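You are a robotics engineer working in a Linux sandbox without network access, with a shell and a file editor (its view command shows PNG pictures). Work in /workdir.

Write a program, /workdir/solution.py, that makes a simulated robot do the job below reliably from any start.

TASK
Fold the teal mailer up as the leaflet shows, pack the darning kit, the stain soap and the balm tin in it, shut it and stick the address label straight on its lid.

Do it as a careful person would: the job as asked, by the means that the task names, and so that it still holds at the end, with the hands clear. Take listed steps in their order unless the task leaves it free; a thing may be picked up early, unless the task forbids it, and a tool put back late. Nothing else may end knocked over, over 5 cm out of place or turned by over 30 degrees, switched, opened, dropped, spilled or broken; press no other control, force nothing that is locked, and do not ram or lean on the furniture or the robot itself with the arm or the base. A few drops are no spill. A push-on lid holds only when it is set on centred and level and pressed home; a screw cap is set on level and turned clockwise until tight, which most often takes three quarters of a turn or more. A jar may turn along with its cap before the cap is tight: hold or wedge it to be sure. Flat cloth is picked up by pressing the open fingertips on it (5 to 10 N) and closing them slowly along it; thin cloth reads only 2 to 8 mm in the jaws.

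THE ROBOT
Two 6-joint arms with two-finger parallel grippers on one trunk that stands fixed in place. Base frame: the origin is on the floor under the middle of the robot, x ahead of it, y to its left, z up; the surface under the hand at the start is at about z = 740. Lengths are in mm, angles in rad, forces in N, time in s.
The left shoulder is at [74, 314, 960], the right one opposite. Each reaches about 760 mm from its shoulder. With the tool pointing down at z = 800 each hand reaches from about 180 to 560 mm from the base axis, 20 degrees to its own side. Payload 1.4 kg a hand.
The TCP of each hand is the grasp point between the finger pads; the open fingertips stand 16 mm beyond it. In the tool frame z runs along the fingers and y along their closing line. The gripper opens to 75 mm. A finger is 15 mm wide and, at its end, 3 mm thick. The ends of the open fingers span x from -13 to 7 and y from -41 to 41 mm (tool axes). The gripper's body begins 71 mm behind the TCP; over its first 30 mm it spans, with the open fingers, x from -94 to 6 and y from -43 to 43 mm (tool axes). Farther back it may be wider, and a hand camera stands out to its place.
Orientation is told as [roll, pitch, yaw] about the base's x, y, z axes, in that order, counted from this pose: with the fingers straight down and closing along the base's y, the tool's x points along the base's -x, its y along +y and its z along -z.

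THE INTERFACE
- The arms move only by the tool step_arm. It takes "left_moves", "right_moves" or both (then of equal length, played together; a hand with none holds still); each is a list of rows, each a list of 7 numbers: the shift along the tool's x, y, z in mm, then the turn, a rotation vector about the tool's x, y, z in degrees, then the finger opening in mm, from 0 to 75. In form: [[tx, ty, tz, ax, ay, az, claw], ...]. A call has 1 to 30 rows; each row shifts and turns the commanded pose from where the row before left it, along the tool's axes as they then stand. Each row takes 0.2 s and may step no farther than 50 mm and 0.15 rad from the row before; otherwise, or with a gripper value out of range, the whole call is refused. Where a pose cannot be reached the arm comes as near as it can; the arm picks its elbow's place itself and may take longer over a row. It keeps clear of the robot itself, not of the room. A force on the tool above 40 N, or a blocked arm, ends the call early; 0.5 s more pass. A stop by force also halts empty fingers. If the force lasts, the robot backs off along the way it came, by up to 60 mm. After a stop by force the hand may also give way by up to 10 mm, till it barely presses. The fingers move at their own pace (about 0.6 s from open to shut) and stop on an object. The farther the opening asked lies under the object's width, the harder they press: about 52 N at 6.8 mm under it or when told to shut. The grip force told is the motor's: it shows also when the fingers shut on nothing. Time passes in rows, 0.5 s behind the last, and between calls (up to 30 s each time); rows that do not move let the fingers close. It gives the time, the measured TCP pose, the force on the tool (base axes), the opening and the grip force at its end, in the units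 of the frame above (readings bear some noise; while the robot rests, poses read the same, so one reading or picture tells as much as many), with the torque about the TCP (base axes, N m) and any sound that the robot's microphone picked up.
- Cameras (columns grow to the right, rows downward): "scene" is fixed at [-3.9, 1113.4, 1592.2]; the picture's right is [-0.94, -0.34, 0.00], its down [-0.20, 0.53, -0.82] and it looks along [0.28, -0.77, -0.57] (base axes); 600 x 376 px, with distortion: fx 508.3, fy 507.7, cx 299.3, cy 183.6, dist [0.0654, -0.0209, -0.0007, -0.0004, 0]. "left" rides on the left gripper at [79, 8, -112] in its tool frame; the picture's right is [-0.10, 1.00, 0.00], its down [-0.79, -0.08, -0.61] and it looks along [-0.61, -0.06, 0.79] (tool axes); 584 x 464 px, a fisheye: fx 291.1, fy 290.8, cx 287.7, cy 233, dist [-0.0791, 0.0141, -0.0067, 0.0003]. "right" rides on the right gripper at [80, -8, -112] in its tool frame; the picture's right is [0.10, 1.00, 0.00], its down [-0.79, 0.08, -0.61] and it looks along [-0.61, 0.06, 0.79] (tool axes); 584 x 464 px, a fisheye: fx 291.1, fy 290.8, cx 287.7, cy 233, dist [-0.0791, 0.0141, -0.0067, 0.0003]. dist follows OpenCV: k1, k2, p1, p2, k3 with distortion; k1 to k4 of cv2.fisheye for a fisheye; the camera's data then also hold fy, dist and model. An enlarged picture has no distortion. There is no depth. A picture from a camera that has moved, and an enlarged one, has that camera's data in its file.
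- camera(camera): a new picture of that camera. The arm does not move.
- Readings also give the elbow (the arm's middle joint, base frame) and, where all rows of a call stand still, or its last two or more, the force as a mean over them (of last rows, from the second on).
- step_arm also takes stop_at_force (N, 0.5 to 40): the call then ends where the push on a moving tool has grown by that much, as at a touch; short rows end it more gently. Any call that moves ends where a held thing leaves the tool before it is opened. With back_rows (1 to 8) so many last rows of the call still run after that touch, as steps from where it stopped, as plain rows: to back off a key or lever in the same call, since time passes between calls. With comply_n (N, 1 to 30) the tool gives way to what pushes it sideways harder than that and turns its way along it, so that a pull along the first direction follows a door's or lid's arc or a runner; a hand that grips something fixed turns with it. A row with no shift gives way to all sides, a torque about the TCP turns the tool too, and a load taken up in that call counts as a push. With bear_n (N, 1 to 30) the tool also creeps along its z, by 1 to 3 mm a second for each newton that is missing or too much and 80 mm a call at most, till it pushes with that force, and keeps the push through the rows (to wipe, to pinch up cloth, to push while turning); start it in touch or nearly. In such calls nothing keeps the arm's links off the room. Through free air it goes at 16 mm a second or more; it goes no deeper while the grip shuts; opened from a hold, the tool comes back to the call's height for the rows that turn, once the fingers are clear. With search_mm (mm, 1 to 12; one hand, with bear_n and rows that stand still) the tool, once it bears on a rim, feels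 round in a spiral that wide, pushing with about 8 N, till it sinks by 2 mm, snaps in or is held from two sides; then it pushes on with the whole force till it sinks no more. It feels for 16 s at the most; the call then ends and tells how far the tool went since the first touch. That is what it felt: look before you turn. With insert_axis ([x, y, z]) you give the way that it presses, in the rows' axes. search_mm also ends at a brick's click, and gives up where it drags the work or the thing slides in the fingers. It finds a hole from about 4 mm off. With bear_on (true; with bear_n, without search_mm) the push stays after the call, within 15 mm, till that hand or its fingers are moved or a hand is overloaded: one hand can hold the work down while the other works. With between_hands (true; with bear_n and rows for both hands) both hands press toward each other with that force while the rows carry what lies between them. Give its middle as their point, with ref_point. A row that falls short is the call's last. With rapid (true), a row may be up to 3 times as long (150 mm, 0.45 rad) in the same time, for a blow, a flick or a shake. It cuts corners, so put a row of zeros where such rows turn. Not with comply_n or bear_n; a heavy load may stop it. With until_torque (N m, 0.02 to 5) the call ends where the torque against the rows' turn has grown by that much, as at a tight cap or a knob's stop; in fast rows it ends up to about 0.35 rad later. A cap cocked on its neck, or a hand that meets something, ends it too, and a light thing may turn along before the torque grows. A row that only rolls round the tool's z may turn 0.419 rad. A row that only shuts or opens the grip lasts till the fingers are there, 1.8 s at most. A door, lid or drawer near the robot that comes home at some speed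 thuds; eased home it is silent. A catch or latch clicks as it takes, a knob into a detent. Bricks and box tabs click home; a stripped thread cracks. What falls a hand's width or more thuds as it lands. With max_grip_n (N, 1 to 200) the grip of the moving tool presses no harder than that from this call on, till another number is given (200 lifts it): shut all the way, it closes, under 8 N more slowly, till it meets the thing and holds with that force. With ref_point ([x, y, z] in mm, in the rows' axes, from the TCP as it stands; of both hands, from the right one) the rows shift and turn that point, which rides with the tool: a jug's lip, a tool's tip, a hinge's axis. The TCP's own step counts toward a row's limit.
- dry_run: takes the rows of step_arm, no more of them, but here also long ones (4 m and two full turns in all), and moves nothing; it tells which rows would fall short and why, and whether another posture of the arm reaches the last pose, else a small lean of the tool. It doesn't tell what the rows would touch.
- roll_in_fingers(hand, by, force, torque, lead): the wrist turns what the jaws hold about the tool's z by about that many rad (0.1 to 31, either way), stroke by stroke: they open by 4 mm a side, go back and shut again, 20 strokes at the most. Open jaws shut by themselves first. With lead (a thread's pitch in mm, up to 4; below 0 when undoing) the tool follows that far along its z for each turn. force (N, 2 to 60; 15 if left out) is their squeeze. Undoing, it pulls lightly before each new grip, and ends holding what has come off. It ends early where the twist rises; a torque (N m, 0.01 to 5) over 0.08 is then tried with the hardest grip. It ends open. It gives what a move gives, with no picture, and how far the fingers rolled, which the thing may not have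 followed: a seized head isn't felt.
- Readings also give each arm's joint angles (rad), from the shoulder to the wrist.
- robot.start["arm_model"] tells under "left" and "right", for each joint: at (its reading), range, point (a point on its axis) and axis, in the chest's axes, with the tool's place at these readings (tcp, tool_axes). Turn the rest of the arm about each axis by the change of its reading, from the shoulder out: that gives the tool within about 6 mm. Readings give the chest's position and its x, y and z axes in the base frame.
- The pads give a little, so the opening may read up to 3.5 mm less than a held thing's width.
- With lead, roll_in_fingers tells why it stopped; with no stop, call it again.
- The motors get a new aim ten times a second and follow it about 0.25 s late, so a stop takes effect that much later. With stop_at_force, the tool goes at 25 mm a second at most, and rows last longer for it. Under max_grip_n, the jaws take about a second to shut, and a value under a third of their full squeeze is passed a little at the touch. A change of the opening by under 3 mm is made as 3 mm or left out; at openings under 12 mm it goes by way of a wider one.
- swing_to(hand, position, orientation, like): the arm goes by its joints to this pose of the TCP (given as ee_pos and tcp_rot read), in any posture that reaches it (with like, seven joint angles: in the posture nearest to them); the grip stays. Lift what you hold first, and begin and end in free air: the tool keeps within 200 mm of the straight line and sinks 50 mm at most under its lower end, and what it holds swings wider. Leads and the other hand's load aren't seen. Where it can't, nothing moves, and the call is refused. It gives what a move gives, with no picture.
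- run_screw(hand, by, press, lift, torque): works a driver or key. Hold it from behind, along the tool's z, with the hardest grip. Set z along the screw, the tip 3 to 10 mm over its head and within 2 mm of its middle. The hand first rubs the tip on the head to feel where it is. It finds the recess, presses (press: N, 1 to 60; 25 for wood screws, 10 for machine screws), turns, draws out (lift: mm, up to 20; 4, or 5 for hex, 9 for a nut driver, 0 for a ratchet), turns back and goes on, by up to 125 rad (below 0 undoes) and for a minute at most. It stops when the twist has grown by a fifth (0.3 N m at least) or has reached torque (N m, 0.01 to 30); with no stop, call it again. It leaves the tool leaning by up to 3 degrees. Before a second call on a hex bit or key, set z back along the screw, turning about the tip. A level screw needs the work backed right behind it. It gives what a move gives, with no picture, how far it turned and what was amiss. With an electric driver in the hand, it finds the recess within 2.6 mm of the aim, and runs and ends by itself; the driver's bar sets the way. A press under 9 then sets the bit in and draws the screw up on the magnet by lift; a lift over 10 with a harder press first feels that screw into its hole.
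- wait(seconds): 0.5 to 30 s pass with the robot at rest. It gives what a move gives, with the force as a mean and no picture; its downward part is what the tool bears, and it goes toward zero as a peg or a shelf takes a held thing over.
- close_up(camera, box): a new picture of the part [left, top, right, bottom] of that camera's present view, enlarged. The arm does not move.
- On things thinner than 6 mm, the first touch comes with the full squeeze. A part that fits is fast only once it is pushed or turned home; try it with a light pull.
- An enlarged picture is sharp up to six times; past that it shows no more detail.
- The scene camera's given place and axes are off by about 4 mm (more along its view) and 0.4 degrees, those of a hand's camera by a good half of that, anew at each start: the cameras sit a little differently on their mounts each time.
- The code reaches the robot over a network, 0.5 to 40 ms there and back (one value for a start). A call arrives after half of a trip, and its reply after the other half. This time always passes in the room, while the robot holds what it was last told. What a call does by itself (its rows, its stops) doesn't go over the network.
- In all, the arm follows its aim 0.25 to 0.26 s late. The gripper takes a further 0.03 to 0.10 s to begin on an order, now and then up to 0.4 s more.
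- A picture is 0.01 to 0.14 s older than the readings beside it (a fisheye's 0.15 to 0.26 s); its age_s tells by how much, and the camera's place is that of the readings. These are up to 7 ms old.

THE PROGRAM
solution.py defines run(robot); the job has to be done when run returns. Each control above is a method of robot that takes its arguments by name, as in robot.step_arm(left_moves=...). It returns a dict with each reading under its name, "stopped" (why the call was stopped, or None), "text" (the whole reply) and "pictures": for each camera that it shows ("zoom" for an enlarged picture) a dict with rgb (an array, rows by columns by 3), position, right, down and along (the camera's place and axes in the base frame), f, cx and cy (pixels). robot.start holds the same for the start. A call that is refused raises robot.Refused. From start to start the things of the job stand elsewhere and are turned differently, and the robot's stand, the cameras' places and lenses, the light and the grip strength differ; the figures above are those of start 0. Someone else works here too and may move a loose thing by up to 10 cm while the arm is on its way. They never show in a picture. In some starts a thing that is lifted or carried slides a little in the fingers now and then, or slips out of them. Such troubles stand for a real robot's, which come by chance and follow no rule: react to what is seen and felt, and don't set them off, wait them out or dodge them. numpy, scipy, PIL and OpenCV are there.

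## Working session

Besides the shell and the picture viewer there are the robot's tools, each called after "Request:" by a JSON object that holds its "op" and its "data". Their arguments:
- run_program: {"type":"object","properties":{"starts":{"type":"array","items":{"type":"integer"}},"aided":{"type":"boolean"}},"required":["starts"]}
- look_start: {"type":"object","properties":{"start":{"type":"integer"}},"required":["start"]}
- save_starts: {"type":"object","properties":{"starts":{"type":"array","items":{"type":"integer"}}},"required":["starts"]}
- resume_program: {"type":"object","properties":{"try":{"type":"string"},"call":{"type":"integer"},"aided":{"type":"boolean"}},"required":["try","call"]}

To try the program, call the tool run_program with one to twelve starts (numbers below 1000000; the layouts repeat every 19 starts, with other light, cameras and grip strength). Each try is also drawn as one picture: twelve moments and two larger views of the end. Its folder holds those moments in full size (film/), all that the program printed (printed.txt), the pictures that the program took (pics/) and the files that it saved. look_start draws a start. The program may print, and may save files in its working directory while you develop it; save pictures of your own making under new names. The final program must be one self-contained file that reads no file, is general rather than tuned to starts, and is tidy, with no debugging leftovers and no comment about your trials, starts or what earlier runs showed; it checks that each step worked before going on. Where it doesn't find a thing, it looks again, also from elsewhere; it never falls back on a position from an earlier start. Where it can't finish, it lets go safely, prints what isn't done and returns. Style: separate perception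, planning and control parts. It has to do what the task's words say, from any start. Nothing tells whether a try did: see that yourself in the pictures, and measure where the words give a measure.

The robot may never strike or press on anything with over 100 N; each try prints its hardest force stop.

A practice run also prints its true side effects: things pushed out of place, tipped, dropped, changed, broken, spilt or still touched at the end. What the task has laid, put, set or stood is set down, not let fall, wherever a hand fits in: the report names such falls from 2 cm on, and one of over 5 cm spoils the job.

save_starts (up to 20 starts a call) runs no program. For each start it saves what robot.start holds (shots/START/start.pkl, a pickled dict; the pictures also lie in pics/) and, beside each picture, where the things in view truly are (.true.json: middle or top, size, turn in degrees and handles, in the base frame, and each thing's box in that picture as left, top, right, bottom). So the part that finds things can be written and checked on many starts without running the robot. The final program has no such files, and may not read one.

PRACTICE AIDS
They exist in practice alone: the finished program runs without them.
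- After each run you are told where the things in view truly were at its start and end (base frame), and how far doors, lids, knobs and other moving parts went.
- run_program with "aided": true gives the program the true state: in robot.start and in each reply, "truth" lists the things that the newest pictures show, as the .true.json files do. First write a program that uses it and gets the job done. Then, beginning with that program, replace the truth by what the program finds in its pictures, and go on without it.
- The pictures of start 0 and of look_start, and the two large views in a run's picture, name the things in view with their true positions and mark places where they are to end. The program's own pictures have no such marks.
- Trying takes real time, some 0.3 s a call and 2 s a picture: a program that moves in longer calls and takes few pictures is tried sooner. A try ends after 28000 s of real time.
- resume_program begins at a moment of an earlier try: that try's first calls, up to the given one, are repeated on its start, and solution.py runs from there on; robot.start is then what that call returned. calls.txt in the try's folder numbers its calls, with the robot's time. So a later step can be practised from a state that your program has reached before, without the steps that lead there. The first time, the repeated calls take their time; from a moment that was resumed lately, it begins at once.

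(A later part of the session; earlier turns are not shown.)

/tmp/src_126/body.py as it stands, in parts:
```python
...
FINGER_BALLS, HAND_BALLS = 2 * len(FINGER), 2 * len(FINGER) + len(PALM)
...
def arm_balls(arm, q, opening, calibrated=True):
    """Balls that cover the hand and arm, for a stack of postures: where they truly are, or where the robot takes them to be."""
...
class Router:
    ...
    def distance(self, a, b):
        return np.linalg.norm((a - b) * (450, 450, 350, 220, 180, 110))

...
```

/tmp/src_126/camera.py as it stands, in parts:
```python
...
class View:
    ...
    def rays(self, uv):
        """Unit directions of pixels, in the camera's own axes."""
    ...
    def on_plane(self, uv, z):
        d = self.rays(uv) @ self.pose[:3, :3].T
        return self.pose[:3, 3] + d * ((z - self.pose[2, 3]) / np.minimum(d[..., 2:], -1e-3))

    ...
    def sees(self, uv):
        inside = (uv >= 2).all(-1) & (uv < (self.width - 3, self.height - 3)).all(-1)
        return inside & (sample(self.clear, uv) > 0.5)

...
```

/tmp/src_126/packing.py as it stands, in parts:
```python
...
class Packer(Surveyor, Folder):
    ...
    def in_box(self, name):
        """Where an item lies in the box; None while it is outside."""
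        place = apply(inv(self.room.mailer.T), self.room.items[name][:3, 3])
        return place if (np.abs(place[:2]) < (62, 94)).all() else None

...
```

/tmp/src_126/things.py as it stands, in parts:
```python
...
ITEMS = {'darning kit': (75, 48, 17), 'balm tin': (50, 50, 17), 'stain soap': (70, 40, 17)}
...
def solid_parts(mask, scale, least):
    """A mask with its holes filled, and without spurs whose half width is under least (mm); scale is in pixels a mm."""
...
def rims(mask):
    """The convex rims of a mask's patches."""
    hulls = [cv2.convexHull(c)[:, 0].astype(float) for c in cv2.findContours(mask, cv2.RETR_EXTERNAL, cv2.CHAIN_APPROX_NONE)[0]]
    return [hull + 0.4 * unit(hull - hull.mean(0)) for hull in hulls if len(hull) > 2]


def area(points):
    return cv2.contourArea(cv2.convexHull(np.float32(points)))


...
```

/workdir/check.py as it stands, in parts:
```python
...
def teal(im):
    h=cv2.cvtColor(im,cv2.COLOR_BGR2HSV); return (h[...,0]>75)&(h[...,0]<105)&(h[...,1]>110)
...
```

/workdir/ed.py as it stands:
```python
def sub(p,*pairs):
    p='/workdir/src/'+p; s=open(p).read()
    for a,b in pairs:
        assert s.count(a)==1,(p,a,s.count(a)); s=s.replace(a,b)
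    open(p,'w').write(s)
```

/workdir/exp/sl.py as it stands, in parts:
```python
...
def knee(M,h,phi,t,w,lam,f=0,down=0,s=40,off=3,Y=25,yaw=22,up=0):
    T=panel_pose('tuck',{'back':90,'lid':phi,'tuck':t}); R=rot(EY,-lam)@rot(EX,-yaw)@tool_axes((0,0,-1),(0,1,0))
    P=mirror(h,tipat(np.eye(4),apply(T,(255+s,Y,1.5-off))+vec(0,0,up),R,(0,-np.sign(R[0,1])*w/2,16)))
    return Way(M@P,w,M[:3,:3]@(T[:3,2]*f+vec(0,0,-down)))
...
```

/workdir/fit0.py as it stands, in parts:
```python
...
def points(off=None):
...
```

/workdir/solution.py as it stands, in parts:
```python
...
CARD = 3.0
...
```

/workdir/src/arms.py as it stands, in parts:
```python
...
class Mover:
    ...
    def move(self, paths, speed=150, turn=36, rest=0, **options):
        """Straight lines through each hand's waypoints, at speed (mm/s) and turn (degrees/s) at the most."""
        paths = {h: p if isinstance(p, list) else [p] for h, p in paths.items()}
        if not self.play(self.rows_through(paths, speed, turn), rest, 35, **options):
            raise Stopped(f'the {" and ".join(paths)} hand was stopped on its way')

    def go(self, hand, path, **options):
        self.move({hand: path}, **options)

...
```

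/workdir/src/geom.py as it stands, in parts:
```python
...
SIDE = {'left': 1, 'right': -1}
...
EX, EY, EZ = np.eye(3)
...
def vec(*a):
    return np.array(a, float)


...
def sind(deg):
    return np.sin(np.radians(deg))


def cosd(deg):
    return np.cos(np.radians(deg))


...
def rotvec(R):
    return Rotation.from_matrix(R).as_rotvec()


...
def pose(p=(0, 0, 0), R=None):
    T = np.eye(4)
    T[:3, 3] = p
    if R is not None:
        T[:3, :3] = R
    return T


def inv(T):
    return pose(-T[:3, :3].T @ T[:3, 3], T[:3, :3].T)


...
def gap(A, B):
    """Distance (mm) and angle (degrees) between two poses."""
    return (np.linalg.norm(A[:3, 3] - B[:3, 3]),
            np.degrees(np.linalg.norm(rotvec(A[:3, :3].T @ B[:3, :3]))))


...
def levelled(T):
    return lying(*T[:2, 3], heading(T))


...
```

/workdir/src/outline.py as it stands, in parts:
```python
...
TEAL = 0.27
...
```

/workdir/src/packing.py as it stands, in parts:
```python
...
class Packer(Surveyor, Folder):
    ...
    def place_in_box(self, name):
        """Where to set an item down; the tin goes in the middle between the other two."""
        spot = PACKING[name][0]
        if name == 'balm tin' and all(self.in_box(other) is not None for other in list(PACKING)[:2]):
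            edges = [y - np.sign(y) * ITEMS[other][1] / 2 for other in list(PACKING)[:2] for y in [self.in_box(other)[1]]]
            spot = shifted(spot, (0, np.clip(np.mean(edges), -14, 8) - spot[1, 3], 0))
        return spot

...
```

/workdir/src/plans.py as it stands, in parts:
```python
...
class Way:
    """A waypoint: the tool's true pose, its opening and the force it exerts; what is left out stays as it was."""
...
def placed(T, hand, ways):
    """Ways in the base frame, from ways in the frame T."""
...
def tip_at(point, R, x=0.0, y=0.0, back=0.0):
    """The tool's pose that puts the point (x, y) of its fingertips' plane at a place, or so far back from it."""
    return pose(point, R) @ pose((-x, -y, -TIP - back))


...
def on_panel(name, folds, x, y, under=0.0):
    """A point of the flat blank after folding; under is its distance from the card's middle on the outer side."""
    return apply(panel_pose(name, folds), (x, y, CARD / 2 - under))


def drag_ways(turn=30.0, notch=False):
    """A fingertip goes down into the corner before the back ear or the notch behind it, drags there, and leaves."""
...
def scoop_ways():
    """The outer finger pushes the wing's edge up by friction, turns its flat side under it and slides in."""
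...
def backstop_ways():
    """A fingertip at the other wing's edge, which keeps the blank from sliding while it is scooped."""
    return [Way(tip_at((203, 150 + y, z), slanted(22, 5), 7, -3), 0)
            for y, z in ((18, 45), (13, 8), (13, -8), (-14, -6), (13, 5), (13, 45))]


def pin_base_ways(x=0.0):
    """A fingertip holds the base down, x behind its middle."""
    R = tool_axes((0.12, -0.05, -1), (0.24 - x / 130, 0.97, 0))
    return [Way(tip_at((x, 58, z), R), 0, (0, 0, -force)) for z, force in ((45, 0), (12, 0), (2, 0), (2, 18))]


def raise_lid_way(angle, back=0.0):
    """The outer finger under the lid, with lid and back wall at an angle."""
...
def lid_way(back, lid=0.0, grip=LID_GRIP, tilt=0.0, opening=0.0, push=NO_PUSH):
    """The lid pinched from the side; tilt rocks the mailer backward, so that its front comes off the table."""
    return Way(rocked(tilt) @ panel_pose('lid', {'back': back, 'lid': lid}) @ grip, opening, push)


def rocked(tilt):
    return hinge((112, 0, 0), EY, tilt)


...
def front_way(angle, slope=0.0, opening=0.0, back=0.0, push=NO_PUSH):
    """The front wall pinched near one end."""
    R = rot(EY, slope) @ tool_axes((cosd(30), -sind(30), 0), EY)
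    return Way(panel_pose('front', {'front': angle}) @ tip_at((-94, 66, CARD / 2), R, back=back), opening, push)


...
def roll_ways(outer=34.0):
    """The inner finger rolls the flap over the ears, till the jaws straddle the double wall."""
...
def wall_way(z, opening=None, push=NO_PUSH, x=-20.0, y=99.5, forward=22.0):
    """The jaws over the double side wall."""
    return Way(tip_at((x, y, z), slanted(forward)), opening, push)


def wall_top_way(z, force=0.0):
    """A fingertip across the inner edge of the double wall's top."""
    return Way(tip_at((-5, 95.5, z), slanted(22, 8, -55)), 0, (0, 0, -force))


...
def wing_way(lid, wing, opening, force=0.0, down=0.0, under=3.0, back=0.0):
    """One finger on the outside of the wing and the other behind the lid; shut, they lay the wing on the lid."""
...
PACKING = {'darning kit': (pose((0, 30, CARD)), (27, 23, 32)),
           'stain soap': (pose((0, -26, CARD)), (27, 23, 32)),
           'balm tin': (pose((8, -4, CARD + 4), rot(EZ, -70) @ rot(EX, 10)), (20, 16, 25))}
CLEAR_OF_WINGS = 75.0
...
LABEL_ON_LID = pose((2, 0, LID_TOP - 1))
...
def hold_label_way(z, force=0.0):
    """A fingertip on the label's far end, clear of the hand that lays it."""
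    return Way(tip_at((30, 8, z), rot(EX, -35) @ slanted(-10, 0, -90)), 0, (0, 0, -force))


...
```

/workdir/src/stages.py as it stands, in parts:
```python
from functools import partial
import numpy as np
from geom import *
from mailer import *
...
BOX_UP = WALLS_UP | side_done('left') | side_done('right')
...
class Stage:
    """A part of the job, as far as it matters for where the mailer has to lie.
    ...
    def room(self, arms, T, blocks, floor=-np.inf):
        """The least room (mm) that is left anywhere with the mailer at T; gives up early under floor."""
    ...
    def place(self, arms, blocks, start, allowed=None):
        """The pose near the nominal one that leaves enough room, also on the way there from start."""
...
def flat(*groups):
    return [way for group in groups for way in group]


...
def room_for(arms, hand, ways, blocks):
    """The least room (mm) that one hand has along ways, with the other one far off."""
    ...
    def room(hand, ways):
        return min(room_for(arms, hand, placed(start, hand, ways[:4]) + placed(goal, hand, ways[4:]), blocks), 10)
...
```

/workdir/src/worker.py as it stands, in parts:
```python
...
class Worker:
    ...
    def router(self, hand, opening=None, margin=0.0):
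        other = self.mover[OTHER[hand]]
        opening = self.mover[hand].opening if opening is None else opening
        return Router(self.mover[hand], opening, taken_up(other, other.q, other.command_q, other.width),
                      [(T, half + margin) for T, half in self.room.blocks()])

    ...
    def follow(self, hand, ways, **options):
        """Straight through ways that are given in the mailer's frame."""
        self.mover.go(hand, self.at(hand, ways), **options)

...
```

```bash
cd /workdir && grep -n "def on_plane" -A8 src/*.py; awk 'length>120 {print FILENAME":"FNR": "$0}' src/*.py src/head.txt
```

```text
src/camera.py:62:    def on_plane(self, uv, z):
src/camera.py-63-        d = self.rays(uv) @ self.pose[:3, :3].T
src/camera.py-64-        return self.pose[:3, 3] + d * ((z - self.pose[2, 3]) / np.minimum(d[..., 2:], -1e-3))
src/camera.py-65-
src/camera.py-66-    def hide(self, balls):
src/camera.py-67-        """Marks as not clear what balls (x, y, z, radius) cover, and the black rim round a fisheye's picture."""
src/camera.py-68-        u, v = np.meshgrid(np.arange(1.5, self.width, 4), np.arange(1.5, self.height, 4))
src/camera.py-69-        uv = np.stack([u, v], -1)
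src/camera.py-70-        centres = apply(inv(self.pose), balls[:, :3])
src/arms.py:169:             moves[h + '_moves'] = [[*np.round(D[:3, 3], 4).tolist(), *np.round(np.degrees(rotvec(D[:3, :3])), 4).tolist(),
src/arms.py:170:                                     round(float(np.clip(way.opening, 0, 75)), 1)] for D, (_, way) in zip(steps, rows[h])]
src/arms.py:187:         """Sends the rows; tells whether all of them ran. It goes on where a held thing has left or a row fell short by slack."""
src/body.py:25:     """Balls that cover the hand and arm, for a stack of postures: where they truly are, or where the robot takes them to be."""
src/body.py:61:     """Room (mm) that the motors' aims leave to the joint limits, to a stretched elbow, to the stand and to the upper arm."""
src/body.py:69:     return np.concatenate([arm_balls(arm, q, opening), arm_balls(arm, aim, opening, calibrated=False)[:, FINGER_BALLS:]], 1)
src/eyes.py:32:         return self.whiten @ np.r_[seen[:3, 3] - self.blank[:3, 3], np.degrees(rotvec(seen[:3, :3] @ self.blank[:3, :3].T))]
src/eyes.py:94:             x = least_squares(lambda x: np.r_[(trust * misfits(x)).ravel(), x / spread], x, x_scale=spread, max_nfev=6).x
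src/folding.py:17:             if np.allclose(here, goal, atol=0.01) or room > 8 - 5 * attempt and (attempt or np.hypot(*gap(here, goal)) < 20):
src/folding.py:52:             self.follow('left', [raise_lid_way(a) for a in (10, 20, 35, 50, 65, 80) if a >= start] + [lid_way(78, 7, opening=30)])
src/folding.py:109:         self.mover.move({'right': [placed(level @ rocked(t), 'right', front_way(a)) for t, a in steps] + [Way(push=(0, 0, -8))],
src/folding.py:130:         self.mover.go(hand, [Way(held, push=(0, 0, -2)), goal @ inv(levelled(self.room.mailer.T)) @ held], speed=60, turn=20)
src/folding.py:206:                     self.mover.go(hand, placed(T, hand, [Way(opening=20, push=NO_PUSH), wall_way(30)]), rest=1, max_grip_n=10)
src/geom.py:187:         """Joint angles near q0 for pose T, and the remaining error; under limits, the place counts more than the turn."""
src/job.py:14:                 'raising the back and front walls': [self.drag_blank, self.grip_lid, self.crease_back_wall, self.raise_front_wall],
src/labelling.py:40:                 view = self.view_from('left', apply(self.lid_frame(), (0, 0, 55)), (210, 320), (74, 90), shun=eyes, size=12)
src/labelling.py:74:         self.mover.go('left', placed(lid, 'left', [hold_label_way(30), hold_label_way(3), hold_label_way(0, 4)]), speed=60, rest=2)
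src/outline.py:66:         fits = ((teal[:, :-2 * k] > TEAL) & (teal[:, 2 * k:] < TEAL - 0.1) & (red[:, 2 * k:] > 1.35 * red[:, :-2 * k] + 16)
src/packing.py:19:         """Updates an item's pose from the given view, else from above it, else by a search; gives how far off it was."""
src/packing.py:145:             self.room.items[name] = self.room.mailer.T @ pose((0, np.sign(place[1]) * (CLEAR_OF_WINGS - width / 2), CARD))
src/packing.py:152:             edges = [y - np.sign(y) * ITEMS[other][1] / 2 for other in list(PACKING)[:2] for y in [self.in_box(other)[1]]]
src/plans.py:55:         points = (146, 154, 60), (146, 154, 15), (146, 154, -6), (142, 128, -6), (143, 125, -6), (140, 146, 0), (142, 154, 50)
src/plans.py:243:     return ([wing_way(3, wing - 3, 50, under=15, back=45), wing_way(3, wing - 3, 50, under=15), wing_way(3, wing, 50, under=10)],
src/plans.py:244:             [wing_way(3, *w) for w in ((65, 58, 1.5), (90, 60, 3), (110, 56, 4), (130, 42, 4), (155, 22, 2), (178, 0, 0))])
src/plans.py:264:     return Way(tip_at(on_panel('tuck', folds, 295, 25, 3) + up * EZ, R, 0, -np.sign(R[0, 1]) * opening / 2), opening, push)
src/room.py:52:         eye = target + random.uniform(*distances) * vec(cosd(slope) * cosd(around), cosd(slope) * sind(around), sind(slope))
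src/stages.py:110:     return ({}, {'right': backstop_ways()[3:4], 'left': scoop_ways()}), ({}, {'right': pin_base_ways(pin)[3:], 'left': raising})
src/stages.py:117:     wall = flat(under_flap_ways(hand), *raise_flap_ways(), roll_ways()[::2], [wall_way(15, 20), wall_way(92), wall_top_way(70, 20)])
src/stages.py:137:         'drag': Stage((0, 0, 0), *(({}, {hand: drag_ways(55, notch)[::2] for hand in SIDE}) for notch in (False, True))),
src/stages.py:146:                                        'right': [Way(rocked(26) @ front_way(0, 24, back=back).T, 75) for back in (70, 0)]
src/stages.py:152:         'tuck': Stage((428, 88, -10), (BOX_UP, {'left': [holding(wall_hold_way(), 22)], 'right': flat(*tuck_twist_ways())})),
src/stages.py:158:                       (BOX_UP | {'tuck': 100, 'lid': 70}, {'left': knee[2][1:] + lid_down_ways()[2:3] + [press_lid_way(90)]})),
src/stages.py:188:             ways = {hand: max((drag_ways(turn, notch) for turn in (30, 55, 80)), key=partial(room, hand)) for hand in SIDE}
src/stages.py:211:         lay = room_for(arms, 'right', placed(room.mailer.T @ LABEL_ON_LID, 'left', flat(*lay_label_ways(grip))), room.fixed())
src/stages.py:213:     grip = max(((pitch, turn, side) for pitch in (47, 55, 62) for turn in range(-30, 60, 10) for side in (-1, 1)), key=merit)
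src/things.py:110:     hulls = [cv2.convexHull(c)[:, 0].astype(float) for c in cv2.findContours(mask, cv2.RETR_EXTERNAL, cv2.CHAIN_APPROX_NONE)[0]]
src/things.py:119:     """The rim of the patch of a thing's colour that lies nearest to T, among those that are wholly, or partly, in view."""
src/things.py:123:         grey, middle = view.rgb.mean(-1), mask & cv2.circle(np.zeros_like(mask), np.int32(centre).tolist(), int(60 * scale), 1, -1)
src/things.py:126:     found = [rim for rim in rims(solid_parts(mask, scale, 4 if name == 'label' else 1.5)) if 0.45 < area(rim) / expected < 2.0
src/things.py:149:     best = min((least_squares(errors, np.r_[np.zeros(5), yaw][free], loss='soft_l1') for yaw in yaws), key=lambda s: s.cost)
src/worker.py:89:         points.sort(key=lambda p: router.distance(p[0], near) + sum(3 * max(0, 160 - np.linalg.norm(p[1] - e)) for e in shun))
src/head.txt:6: picture, grip or sound, and repeats it where it has not worked. Lengths are in mm and angles, but for joints, in degrees.
```

```bash
cd /workdir && grep -n "on_plane" *.py | grep -v solution | head -3; for a in eyes.py:30,33 eyes.py:92,95 outline.py:65,68 plans.py:53,56 plans.py:241,245 plans.py:262,265 room.py:50,53 stages.py:104,160 stages.py:186,189 stages.py:207,216 things.py:108,128 things.py:148,150; do echo "-- $a"; sed -n "${a#*:}p" src/${a%%:*}; done
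```

```text
-- eyes.py:30,33
    def misfit(self, camera, blank):
        seen = self.camera @ inv(camera) @ blank
        return self.whiten @ np.r_[seen[:3, 3] - self.blank[:3, 3], np.degrees(rotvec(seen[:3, :3] @ self.blank[:3, :3].T))]

-- eyes.py:92,95
        x, trust = np.zeros(len(spread)), np.ones((len(sightings), 1))
        for _ in range(3):
            x = least_squares(lambda x: np.r_[(trust * misfits(x)).ravel(), x / spread], x, x_scale=spread, max_nfev=6).x
            size = np.sqrt((misfits(x) ** 2).mean(1))
-- outline.py:65,68
        s = s[k:-k]
        fits = ((teal[:, :-2 * k] > TEAL) & (teal[:, 2 * k:] < TEAL - 0.1) & (red[:, 2 * k:] > 1.35 * red[:, :-2 * k] + 16)
                & self.view.sees(uv[:, k:-k]))
        peak = (rise >= np.roll(rise, 1, 1)) & (rise >= np.roll(rise, -1, 1)) & (rise > 6 * step)
-- plans.py:53,56
    R = tool_axes((0.1 if notch else 0.3, -0.05, -1), (-cosd(turn), sind(turn), 0))
    if notch:
        points = (146, 154, 60), (146, 154, 15), (146, 154, -6), (142, 128, -6), (143, 125, -6), (140, 146, 0), (142, 154, 50)
    else:
-- plans.py:241,245

def wing_fold_ways(wing=48.0):
    return ([wing_way(3, wing - 3, 50, under=15, back=45), wing_way(3, wing - 3, 50, under=15), wing_way(3, wing, 50, under=10)],
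            [wing_way(3, *w) for w in ((65, 58, 1.5), (90, 60, 3), (110, 56, 4), (130, 42, 4), (155, 22, 2), (178, 0, 0))])

-- plans.py:262,265
    folds, R = {'back': 90, 'lid': lid, 'tuck': tuck}, across_lid(lean)
    push = panel_pose('tuck', folds)[:3, 2] * force - down * EZ
    return Way(tip_at(on_panel('tuck', folds, 295, 25, 3) + up * EZ, R, 0, -np.sign(R[0, 1]) * opening / 2), opening, push)

-- room.py:50,53
    for _ in range(count):
        slope, around = random.uniform(*slopes), random.uniform(60, 300)
        eye = target + random.uniform(*distances) * vec(cosd(slope) * cosd(around), cosd(slope) * sind(around), sind(slope))
        turn = random.uniform(70, 290)
-- stages.py:104,160
def flat(*groups):
    return [way for group in groups for way in group]


def scoop_scenes(pin):
    raising = [raise_lid_way(a) for a in (10, 35, 65, 80)] + [lid_way(82, 8)]
    return ({}, {'right': backstop_ways()[3:4], 'left': scoop_ways()}), ({}, {'right': pin_base_ways(pin)[3:], 'left': raising})


def side_scenes(hand, hold, folds):
    """The scenes in which a hand folds the ears and rolls the wall on its side, while the other one holds."""
    other = OTHER[hand]
    ears = flat(*ear_ways('front')[:2], *ear_ways('back')[:2])[::2]
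    wall = flat(under_flap_ways(hand), *raise_flap_ways(), roll_ways()[::2], [wall_way(15, 20), wall_way(92), wall_top_way(70, 20)])
    return [(folds, {other: [hold], hand: ears}), (folds, {other: [hold], hand: wall}),
            (folds, {other: [Way(tipped_for(hand) @ hold.T)]})]


def tipped_for(hand):
    """How the holding hand tips the mailer to lift this hand's flap, in the holding hand's mirrored frame."""
    return pose((8, 0, 46)) if hand == 'left' else hinge((0, 104.5, 0), EX, -12)


def holding(way, force):
    return Way(way.T, way.opening, (0, 0, -force))


def make_stages():
    wing_in, wing_twist, wing_out = wing_twist_ways()
    wing = flat(wing_in, wing_twist[1::2], wing_out[-1:], wing_fold_ways()[0][:1], wing_fold_ways()[1][1::2])
    knee = knee_ways(44, 42)
    packing = [Way(spot @ item_way(leans[0], z).T, 56) for spot, leans in PACKING.values() for z in (0, 80)]
    return {
        'drag': Stage((0, 0, 0), *(({}, {hand: drag_ways(55, notch)[::2] for hand in SIDE}) for notch in (False, True))),
        'scoop': Stage((332, 10, 13), *scoop_scenes(0), otherwise=Stage((332, 10, 13), *scoop_scenes(21))),
        'upright': Stage((415, 5, 14),
                         ({'back': 62}, {'left': [Way(pose((8, 0, 0)) @ lid_way(62, 4).T), lid_way(106, 8)]})),
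        'back': Stage((425, 5, -20),
                      ({'back': 141, 'lid': 7}, {'left': [lid_way(141, 7), lid_way(154, 1)],
                                                 'right': [press_back_way(138, 50), press_back_way(154, force=30)]})),
        'front': Stage((400, 10, 33),
                       ({'back': 88}, {'left': [lid_way(74, tilt=26)] * 2 + [lid_way(84, tilt=7), lid_way(88)],
                                       'right': [Way(rocked(26) @ front_way(0, 24, back=back).T, 75) for back in (70, 0)]
                                       + [Way(rocked(7) @ front_way(65).T), front_way(88)]}),
                       (WALLS_UP, {'right': [front_way(88)], 'left': wing_back_ways()[2::3]})),
        'left': Stage((400, 10, -6), *side_scenes('left', holding(front_way(FRONT_HELD), 14), WALLS_UP)),
        'right': Stage((400, 62, 8), *side_scenes('right', holding(wall_hold_way(), 14), WALLS_UP | side_done('left'))),
        'pack': Stage((400, 100, -10), (BOX_UP, {'left': packing + [wall_hold_way(), wall_hold_way(100)]})),
        'tuck': Stage((428, 88, -10), (BOX_UP, {'left': [holding(wall_hold_way(), 22)], 'right': flat(*tuck_twist_ways())})),
        'shut': Stage((402, 0, 0),
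                      (BOX_UP | {'tuck': 45}, {'left': [holding(wall_hold_way(), 18)], 'right': wing}),
                      (BOX_UP | {'tuck': 45}, {'right': [wing_way(3, 178, 0)], 'left': wing}),
                      (BOX_UP | {'tuck': 45, 'lid': 44}, {'right': [wing_way(44, 178, 0)], 'left': flat(*knee[:2])}),
                      (BOX_UP | {'tuck': 114, 'lid': 44}, {'left': knee[2][:1], 'right': wing_release_ways(44)[2:]}),
                      (BOX_UP | {'tuck': 100, 'lid': 70}, {'left': knee[2][1:] + lid_down_ways()[2:3] + [press_lid_way(90)]})),
    }

-- stages.py:186,189
    for notch in (False, True) if can_pull(start, goal) else (True,):
        if best[0] < 10:
            ways = {hand: max((drag_ways(turn, notch) for turn in (30, 55, 80)), key=partial(room, hand)) for hand in SIDE}
            best = max(best, (min(room(hand, ways[hand]) for hand in SIDE), ways), key=lambda option: option[0])
-- stages.py:207,216
def best_label_grip(arms, room):
    """The right hand's grip on the label that leaves most room, both at the feeder and over the lid."""
    def merit(grip):
        pick = room_for(arms, 'right', placed(room.label, 'left', flat(*pick_label_ways(grip))), [TABLE_TOP])
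        lay = room_for(arms, 'right', placed(room.mailer.T @ LABEL_ON_LID, 'left', flat(*lay_label_ways(grip))), room.fixed())
        return min(pick, lay, 20) - abs(grip[0] - 47) / 10 - abs(grip[1] + 10) / 10
    grip = max(((pitch, turn, side) for pitch in (47, 55, 62) for turn in range(-30, 60, 10) for side in (-1, 1)), key=merit)
    if merit(grip) < -12:
        raise Trouble('the label is out of reach')
    return grip
-- things.py:108,128
def rims(mask):
    """The convex rims of a mask's patches."""
    hulls = [cv2.convexHull(c)[:, 0].astype(float) for c in cv2.findContours(mask, cv2.RETR_EXTERNAL, cv2.CHAIN_APPROX_NONE)[0]]
    return [hull + 0.4 * unit(hull - hull.mean(0)) for hull in hulls if len(hull) > 2]


def area(points):
    return cv2.contourArea(cv2.convexHull(np.float32(points)))


def blob_near(view, name, T, reach, partly):
    """The rim of the patch of a thing's colour that lies nearest to T, among those that are wholly, or partly, in view."""
    mask = np.uint8(colour_mask(view, view.table, name))
    centre, scale = view.project(T[:3, 3]), view.scale(T[:3, 3])
    if name == 'label':
        grey, middle = view.rgb.mean(-1), mask & cv2.circle(np.zeros_like(mask), np.int32(centre).tolist(), int(60 * scale), 1, -1)
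        mask &= grey > 0.72 * np.percentile(grey[middle > 0] if middle.any() else grey, 80)
    expected = area(view.project(apply(T, corners_of(name))))
    found = [rim for rim in rims(solid_parts(mask, scale, 4 if name == 'label' else 1.5)) if 0.45 < area(rim) / expected < 2.0
             and np.linalg.norm(rim.mean(0) - centre) < reach * scale and (partly or view.sees(rim).all())]
    return min(found, key=lambda rim: np.linalg.norm(rim.mean(0) - centre), default=None)
-- things.py:148,150

    best = min((least_squares(errors, np.r_[np.zeros(5), yaw][free], loss='soft_l1') for yaw in yaws), key=lambda s: s.cost)
    return placed(best.x), float(np.sqrt(np.mean(best.fun ** 2)))
```

```bash
cd /workdir && cat > /tmp/e.py <<'EOF'
from ed import sub
sub('camera.py', ('''    def on_plane(self, uv, z):
        d = self.rays(uv) @ self.pose[:3, :3].T
        return self.pose[:3, 3] + d * ((z - self.pose[2, 3]) / np.minimum(d[..., 2:], -1e-3))

''', ''))
sub('arms.py', ('''            moves[h + '_moves'] = [[*np.round(D[:3, 3], 4).tolist(), *np.round(np.degrees(rotvec(D[:3, :3])), 4).tolist(),
                                    round(float(np.clip(way.opening, 0, 75)), 1)] for D, (_, way) in zip(steps, rows[h])]
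''', '''            moves[h + '_moves'] = [[*np.round(np.r_[D[:3, 3], np.degrees(rotvec(D[:3, :3]))], 4).tolist(),
                                    round(float(np.clip(way.opening, 0, 75)), 1)]
                                   for D, (_, way) in zip(steps, rows[h])]
'''), ('''"""Sends the rows; tells whether all of them ran. It goes on where a held thing has left or a row fell short by slack."""''',
 '''"""Sends the rows and tells whether all ran; goes on where a held thing left or a row fell short by slack."""'''))
sub('body.py', ('"""Balls that cover the hand and arm, for a stack of postures: where they truly are, or where the robot takes them to be."""',
 '"""Balls that cover the hand and arm for a stack of postures: as they truly are, or as the robot reckons."""'),
 ('''"""Room (mm) that the motors' aims leave to the joint limits, to a stretched elbow, to the stand and to the upper arm."""''',
  '''"""Room (mm) that the motors' aims leave to the joint limits, a stretched elbow, the stand and the upper arm."""'''),
 ('''    return np.concatenate([arm_balls(arm, q, opening), arm_balls(arm, aim, opening, calibrated=False)[:, FINGER_BALLS:]], 1)''',
  '''    reckoned = arm_balls(arm, aim, opening, calibrated=False)[:, FINGER_BALLS:]
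    return np.concatenate([arm_balls(arm, q, opening), reckoned], 1)'''))
sub('eyes.py', ('''        return self.whiten @ np.r_[seen[:3, 3] - self.blank[:3, 3], np.degrees(rotvec(seen[:3, :3] @ self.blank[:3, :3].T))]''',
 '''        turn = np.degrees(rotvec(seen[:3, :3] @ self.blank[:3, :3].T))
        return self.whiten @ np.r_[seen[:3, 3] - self.blank[:3, 3], turn]'''),
 ('''.ravel(), x / spread], x, x_scale=spread, max_nfev=6).x''', '''.ravel(), x / spread], x,
                              x_scale=spread, max_nfev=6).x'''))
sub('folding.py', ('''            if np.allclose(here, goal, atol=0.01) or room > 8 - 5 * attempt and (attempt or np.hypot(*gap(here, goal)) < 20):
''', '''            near_enough = attempt > 0 or np.hypot(*gap(here, goal)) < 20
            if np.allclose(here, goal, atol=0.01) or near_enough and room > 8 - 5 * attempt:
'''), ('''            self.follow('left', [raise_lid_way(a) for a in (10, 20, 35, 50, 65, 80) if a >= start] + [lid_way(78, 7, opening=30)])
''', '''            rise = [raise_lid_way(a) for a in (10, 20, 35, 50, 65, 80) if a >= start]
            self.follow('left', rise + [lid_way(78, 7, opening=30)])
'''), ('''        self.mover.move({'right': [placed(level @ rocked(t), 'right', front_way(a)) for t, a in steps] + [Way(push=(0, 0, -8))],
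                         'left': placed(goal, 'left', [lid_way(88 - t / 2, tilt=t) for t, _ in steps] + [Way()])},
                        turn=25, rest=2)
''', '''        bend = [placed(level @ rocked(t), 'right', front_way(a)) for t, a in steps]
        lower = placed(goal, 'left', [lid_way(88 - t / 2, tilt=t) for t, _ in steps] + [Way()])
        self.mover.move({'right': bend + [Way(push=(0, 0, -8))], 'left': lower}, turn=25, rest=2)
'''), ('''        self.mover.go(hand, [Way(held, push=(0, 0, -2)), goal @ inv(levelled(self.room.mailer.T)) @ held], speed=60, turn=20)
''', '''        there = goal @ inv(levelled(self.room.mailer.T)) @ held
        self.mover.go(hand, [Way(held, push=(0, 0, -2)), there], speed=60, turn=20)
'''), ('''wall_way(30)]), rest=1, max_grip_n=10)''', '''wall_way(30)]),
                                  rest=1, max_grip_n=10)'''))
sub('geom.py', ('"""Joint angles near q0 for pose T, and the remaining error; under limits, the place counts more than the turn."""',
 '"""Joint angles near q0 for pose T, and the error left; under limits, the place counts more than the turn."""'))
sub('job.py', ("""                'raising the back and front walls': [self.drag_blank, self.grip_lid, self.crease_back_wall, self.raise_front_wall],
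""", """                'raising the back wall': [self.drag_blank, self.grip_lid, self.crease_back_wall],
                'raising the front wall': [self.raise_front_wall],
"""))
sub('labelling.py', ('''(210, 320), (74, 90), shun=eyes, size=12)''', '''(210, 320), (74, 90),
                                      shun=eyes, size=12)'''),
 ('''        self.mover.go('left', placed(lid, 'left', [hold_label_way(30), hold_label_way(3), hold_label_way(0, 4)]), speed=60, rest=2)
''', '''        hold = placed(lid, 'left', [hold_label_way(30), hold_label_way(3), hold_label_way(0, 4)])
        self.mover.go('left', hold, speed=60, rest=2)
'''))
sub('outline.py', ('''(teal[:, 2 * k:] < TEAL - 0.1) & (red[:, 2 * k:] > 1.35 * red[:, :-2 * k] + 16)
                & self''', '''(teal[:, 2 * k:] < TEAL - 0.1)
                & (red[:, 2 * k:] > 1.35 * red[:, :-2 * k] + 16) & self'''))
sub('packing.py', ('''"""Updates an item's pose from the given view, else from above it, else by a search; gives how far off it was."""''',
 '''"""Updates an item's pose from the view, else from above it, else by a search; gives how far off it was."""'''),
 ('''            self.room.items[name] = self.room.mailer.T @ pose((0, np.sign(place[1]) * (CLEAR_OF_WINGS - width / 2), CARD))
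''', '''            shoved = pose((0, np.sign(place[1]) * (CLEAR_OF_WINGS - width / 2), CARD))
            self.room.items[name] = self.room.mailer.T @ shoved
'''), ('''        spot = PACKING[name][0]
        if name == 'balm tin' and all(self.in_box(other) is not None for other in list(PACKING)[:2]):
            edges = [y - np.sign(y) * ITEMS[other][1] / 2 for other in list(PACKING)[:2] for y in [self.in_box(other)[1]]]
''', '''        spot, others = PACKING[name][0], {other: self.in_box(other) for other in PACKING if other != name}
        if name == 'balm tin' and all(place is not None for place in others.values()):
            edges = [place[1] - np.sign(place[1]) * ITEMS[other][1] / 2 for other, place in others.items()]
'''))
sub('plans.py', ('''        points = (146, 154, 60), (146, 154, 15), (146, 154, -6), (142, 128, -6), (143, 125, -6), (140, 146, 0), (142, 154, 50)
''', '''        points = ((146, 154, 60), (146, 154, 15), (146, 154, -6), (142, 128, -6), (143, 125, -6),
                  (140, 146, 0), (142, 154, 50))
'''), ('''    return ([wing_way(3, wing - 3, 50, under=15, back=45), wing_way(3, wing - 3, 50, under=15), wing_way(3, wing, 50, under=10)],
            [wing_way(3, *w) for w in ((65, 58, 1.5), (90, 60, 3), (110, 56, 4), (130, 42, 4), (155, 22, 2), (178, 0, 0))])
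''', '''    near = [wing_way(3, wing - 3, 50, under=15, back=back) for back in (45, 0)] + [wing_way(3, wing, 50, under=10)]
    steps = (65, 58, 1.5), (90, 60, 3), (110, 56, 4), (130, 42, 4), (155, 22, 2), (178, 0, 0)
    return near, [wing_way(3, *step) for step in steps]
'''), ('''    return Way(tip_at(on_panel('tuck', folds, 295, 25, 3) + up * EZ, R, 0, -np.sign(R[0, 1]) * opening / 2), opening, push)
''', '''    point = on_panel('tuck', folds, 295, 25, 3) + up * EZ
    return Way(tip_at(point, R, 0, -np.sign(R[0, 1]) * opening / 2), opening, push)
'''))
sub('room.py', ('''        eye = target + random.uniform(*distances) * vec(cosd(slope) * cosd(around), cosd(slope) * sind(around), sind(slope))
''', '''        outward = vec(cosd(slope) * cosd(around), cosd(slope) * sind(around), sind(slope))
        eye = target + random.uniform(*distances) * outward
'''))
sub('stages.py', ('''    return ({}, {'right': backstop_ways()[3:4], 'left': scoop_ways()}), ({}, {'right': pin_base_ways(pin)[3:], 'left': raising})
''', '''    return (({}, {'right': backstop_ways()[3:4], 'left': scoop_ways()}),
            ({}, {'right': pin_base_ways(pin)[3:], 'left': raising}))
'''), ('''roll_ways()[::2], [wall_way(15, 20), wall_way(92), wall_top_way(70, 20)])''', '''roll_ways()[::2],
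                [wall_way(15, 20), wall_way(92), wall_top_way(70, 20)])'''),
 ('''    return {
        'drag': Stage((0, 0, 0), *(({}, {hand: drag_ways(55, notch)[::2] for hand in SIDE}) for notch in (False, True))),
''', '''    drags = [({}, {hand: drag_ways(55, notch)[::2] for hand in SIDE}) for notch in (False, True)]
    rocked_front = [Way(rocked(26) @ front_way(0, 24, back=back).T, 75) for back in (70, 0)]
    return {
        'drag': Stage((0, 0, 0), *drags),
'''), ('''                                       'right': [Way(rocked(26) @ front_way(0, 24, back=back).T, 75) for back in (70, 0)]
                                       + [Way(rocked(7) @ front_way(65).T), front_way(88)]}),
''', '''                                       'right': rocked_front + [Way(rocked(7) @ front_way(65).T), front_way(88)]}),
'''), ('''Stage((428, 88, -10), (BOX_UP,''', '''Stage((428, 88, -10),
                      (BOX_UP,'''),
 ('''{'tuck': 100, 'lid': 70}, {'left': knee[2][1:]''', '''{'tuck': 100, 'lid': 70},
                       {'left': knee[2][1:]'''),
 ('''            ways = {hand: max((drag_ways(turn, notch) for turn in (30, 55, 80)), key=partial(room, hand)) for hand in SIDE}
''', '''            options = [drag_ways(turn, notch) for turn in (30, 55, 80)]
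            ways = {hand: max(options, key=partial(room, hand)) for hand in SIDE}
'''), ('''    def merit(grip):
        pick = room_for(arms, 'right', placed(room.label''', '''    lid = room.mailer.T @ LABEL_ON_LID

    def merit(grip):
        pick = room_for(arms, 'right', placed(room.label'''),
 ('''placed(room.mailer.T @ LABEL_ON_LID, 'left', flat(*lay''', '''placed(lid, 'left', flat(*lay'''),
 ('''    grip = max(((pitch, turn, side) for pitch in (47, 55, 62) for turn in range(-30, 60, 10) for side in (-1, 1)), key=merit)
''', '''
    grip = max(product((47, 55, 62), range(-30, 60, 10), (-1, 1)), key=merit)
'''), ('from functools import partial\n', 'from functools import partial\nfrom itertools import product\n'))
sub('things.py', ('''    hulls = [cv2.convexHull(c)[:, 0].astype(float) for c in cv2.findContours(mask, cv2.RETR_EXTERNAL, cv2.CHAIN_APPROX_NONE)[0]]
''', '''    contours = cv2.findContours(mask, cv2.RETR_EXTERNAL, cv2.CHAIN_APPROX_NONE)[0]
    hulls = [cv2.convexHull(contour)[:, 0].astype(float) for contour in contours]
'''), ('''"""The rim of the patch of a thing's colour that lies nearest to T, among those that are wholly, or partly, in view."""''',
 '''"""The rim of the patch of a thing's colour that lies nearest to T, among those wholly, or partly, in view."""'''),
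 ('''        grey, middle = view.rgb.mean(-1), mask & cv2.circle(''', '''        grey = view.rgb.mean(-1)
        middle = mask & cv2.circle('''),
 ('''    found = [rim for rim in rims(solid_parts(mask, scale, 4 if name == 'label' else 1.5)) if 0.45 < area(rim) / expected < 2.0
             and np.linalg.norm(rim.mean(0) - centre) < reach * scale and (partly or view.sees(rim).all())]
''', '''    found = [rim for rim in rims(solid_parts(mask, scale, 4 if name == 'label' else 1.5))
             if 0.45 < area(rim) / expected < 2.0 and np.linalg.norm(rim.mean(0) - centre) < reach * scale
             and (partly or view.sees(rim).all())]
'''), ('''loss='soft_l1') for yaw in yaws), key=lambda s: s.cost)''', '''loss='soft_l1') for yaw in yaws),
               key=lambda solved: solved.cost)'''))
sub('worker.py', ('''        points.sort(key=lambda p: router.distance(p[0], near) + sum(3 * max(0, 160 - np.linalg.norm(p[1] - e)) for e in shun))
''', '''        points.sort(key=lambda p: router.distance(p[0], near)
                    + sum(3 * max(0, 160 - np.linalg.norm(p[1] - eye)) for eye in shun))
'''))
sub('head.txt', ('''picture, grip or sound, and repeats it where it has not worked. Lengths are in mm and angles, but for joints, in degrees.
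''', '''picture, grip or sound, and repeats it where it has not worked.

Lengths are in mm; joint angles are in rad and all other angles in degrees.
'''))
EOF
PYTHONPATH=/workdir python3 /tmp/e.py; grep -n "def wing_way" -A3 src/plans.py; python3 build.py; awk 'length>120 {print FILENAME":"FNR": "$0}' solution.py
```

```text
232:def wing_way(lid, wing, opening, force=0.0, down=0.0, under=3.0, back=0.0):
233-    """One finger on the outside of the wing and the other behind the lid; shut, they lay the wing on the lid."""
234-    folds = {'back': 90, 'lid': lid, 'left wing': wing}
235-    L, low = panel_pose('lid', folds)[:3, :3], np.clip(lid / 55, 0, 1)
2799 lines
```

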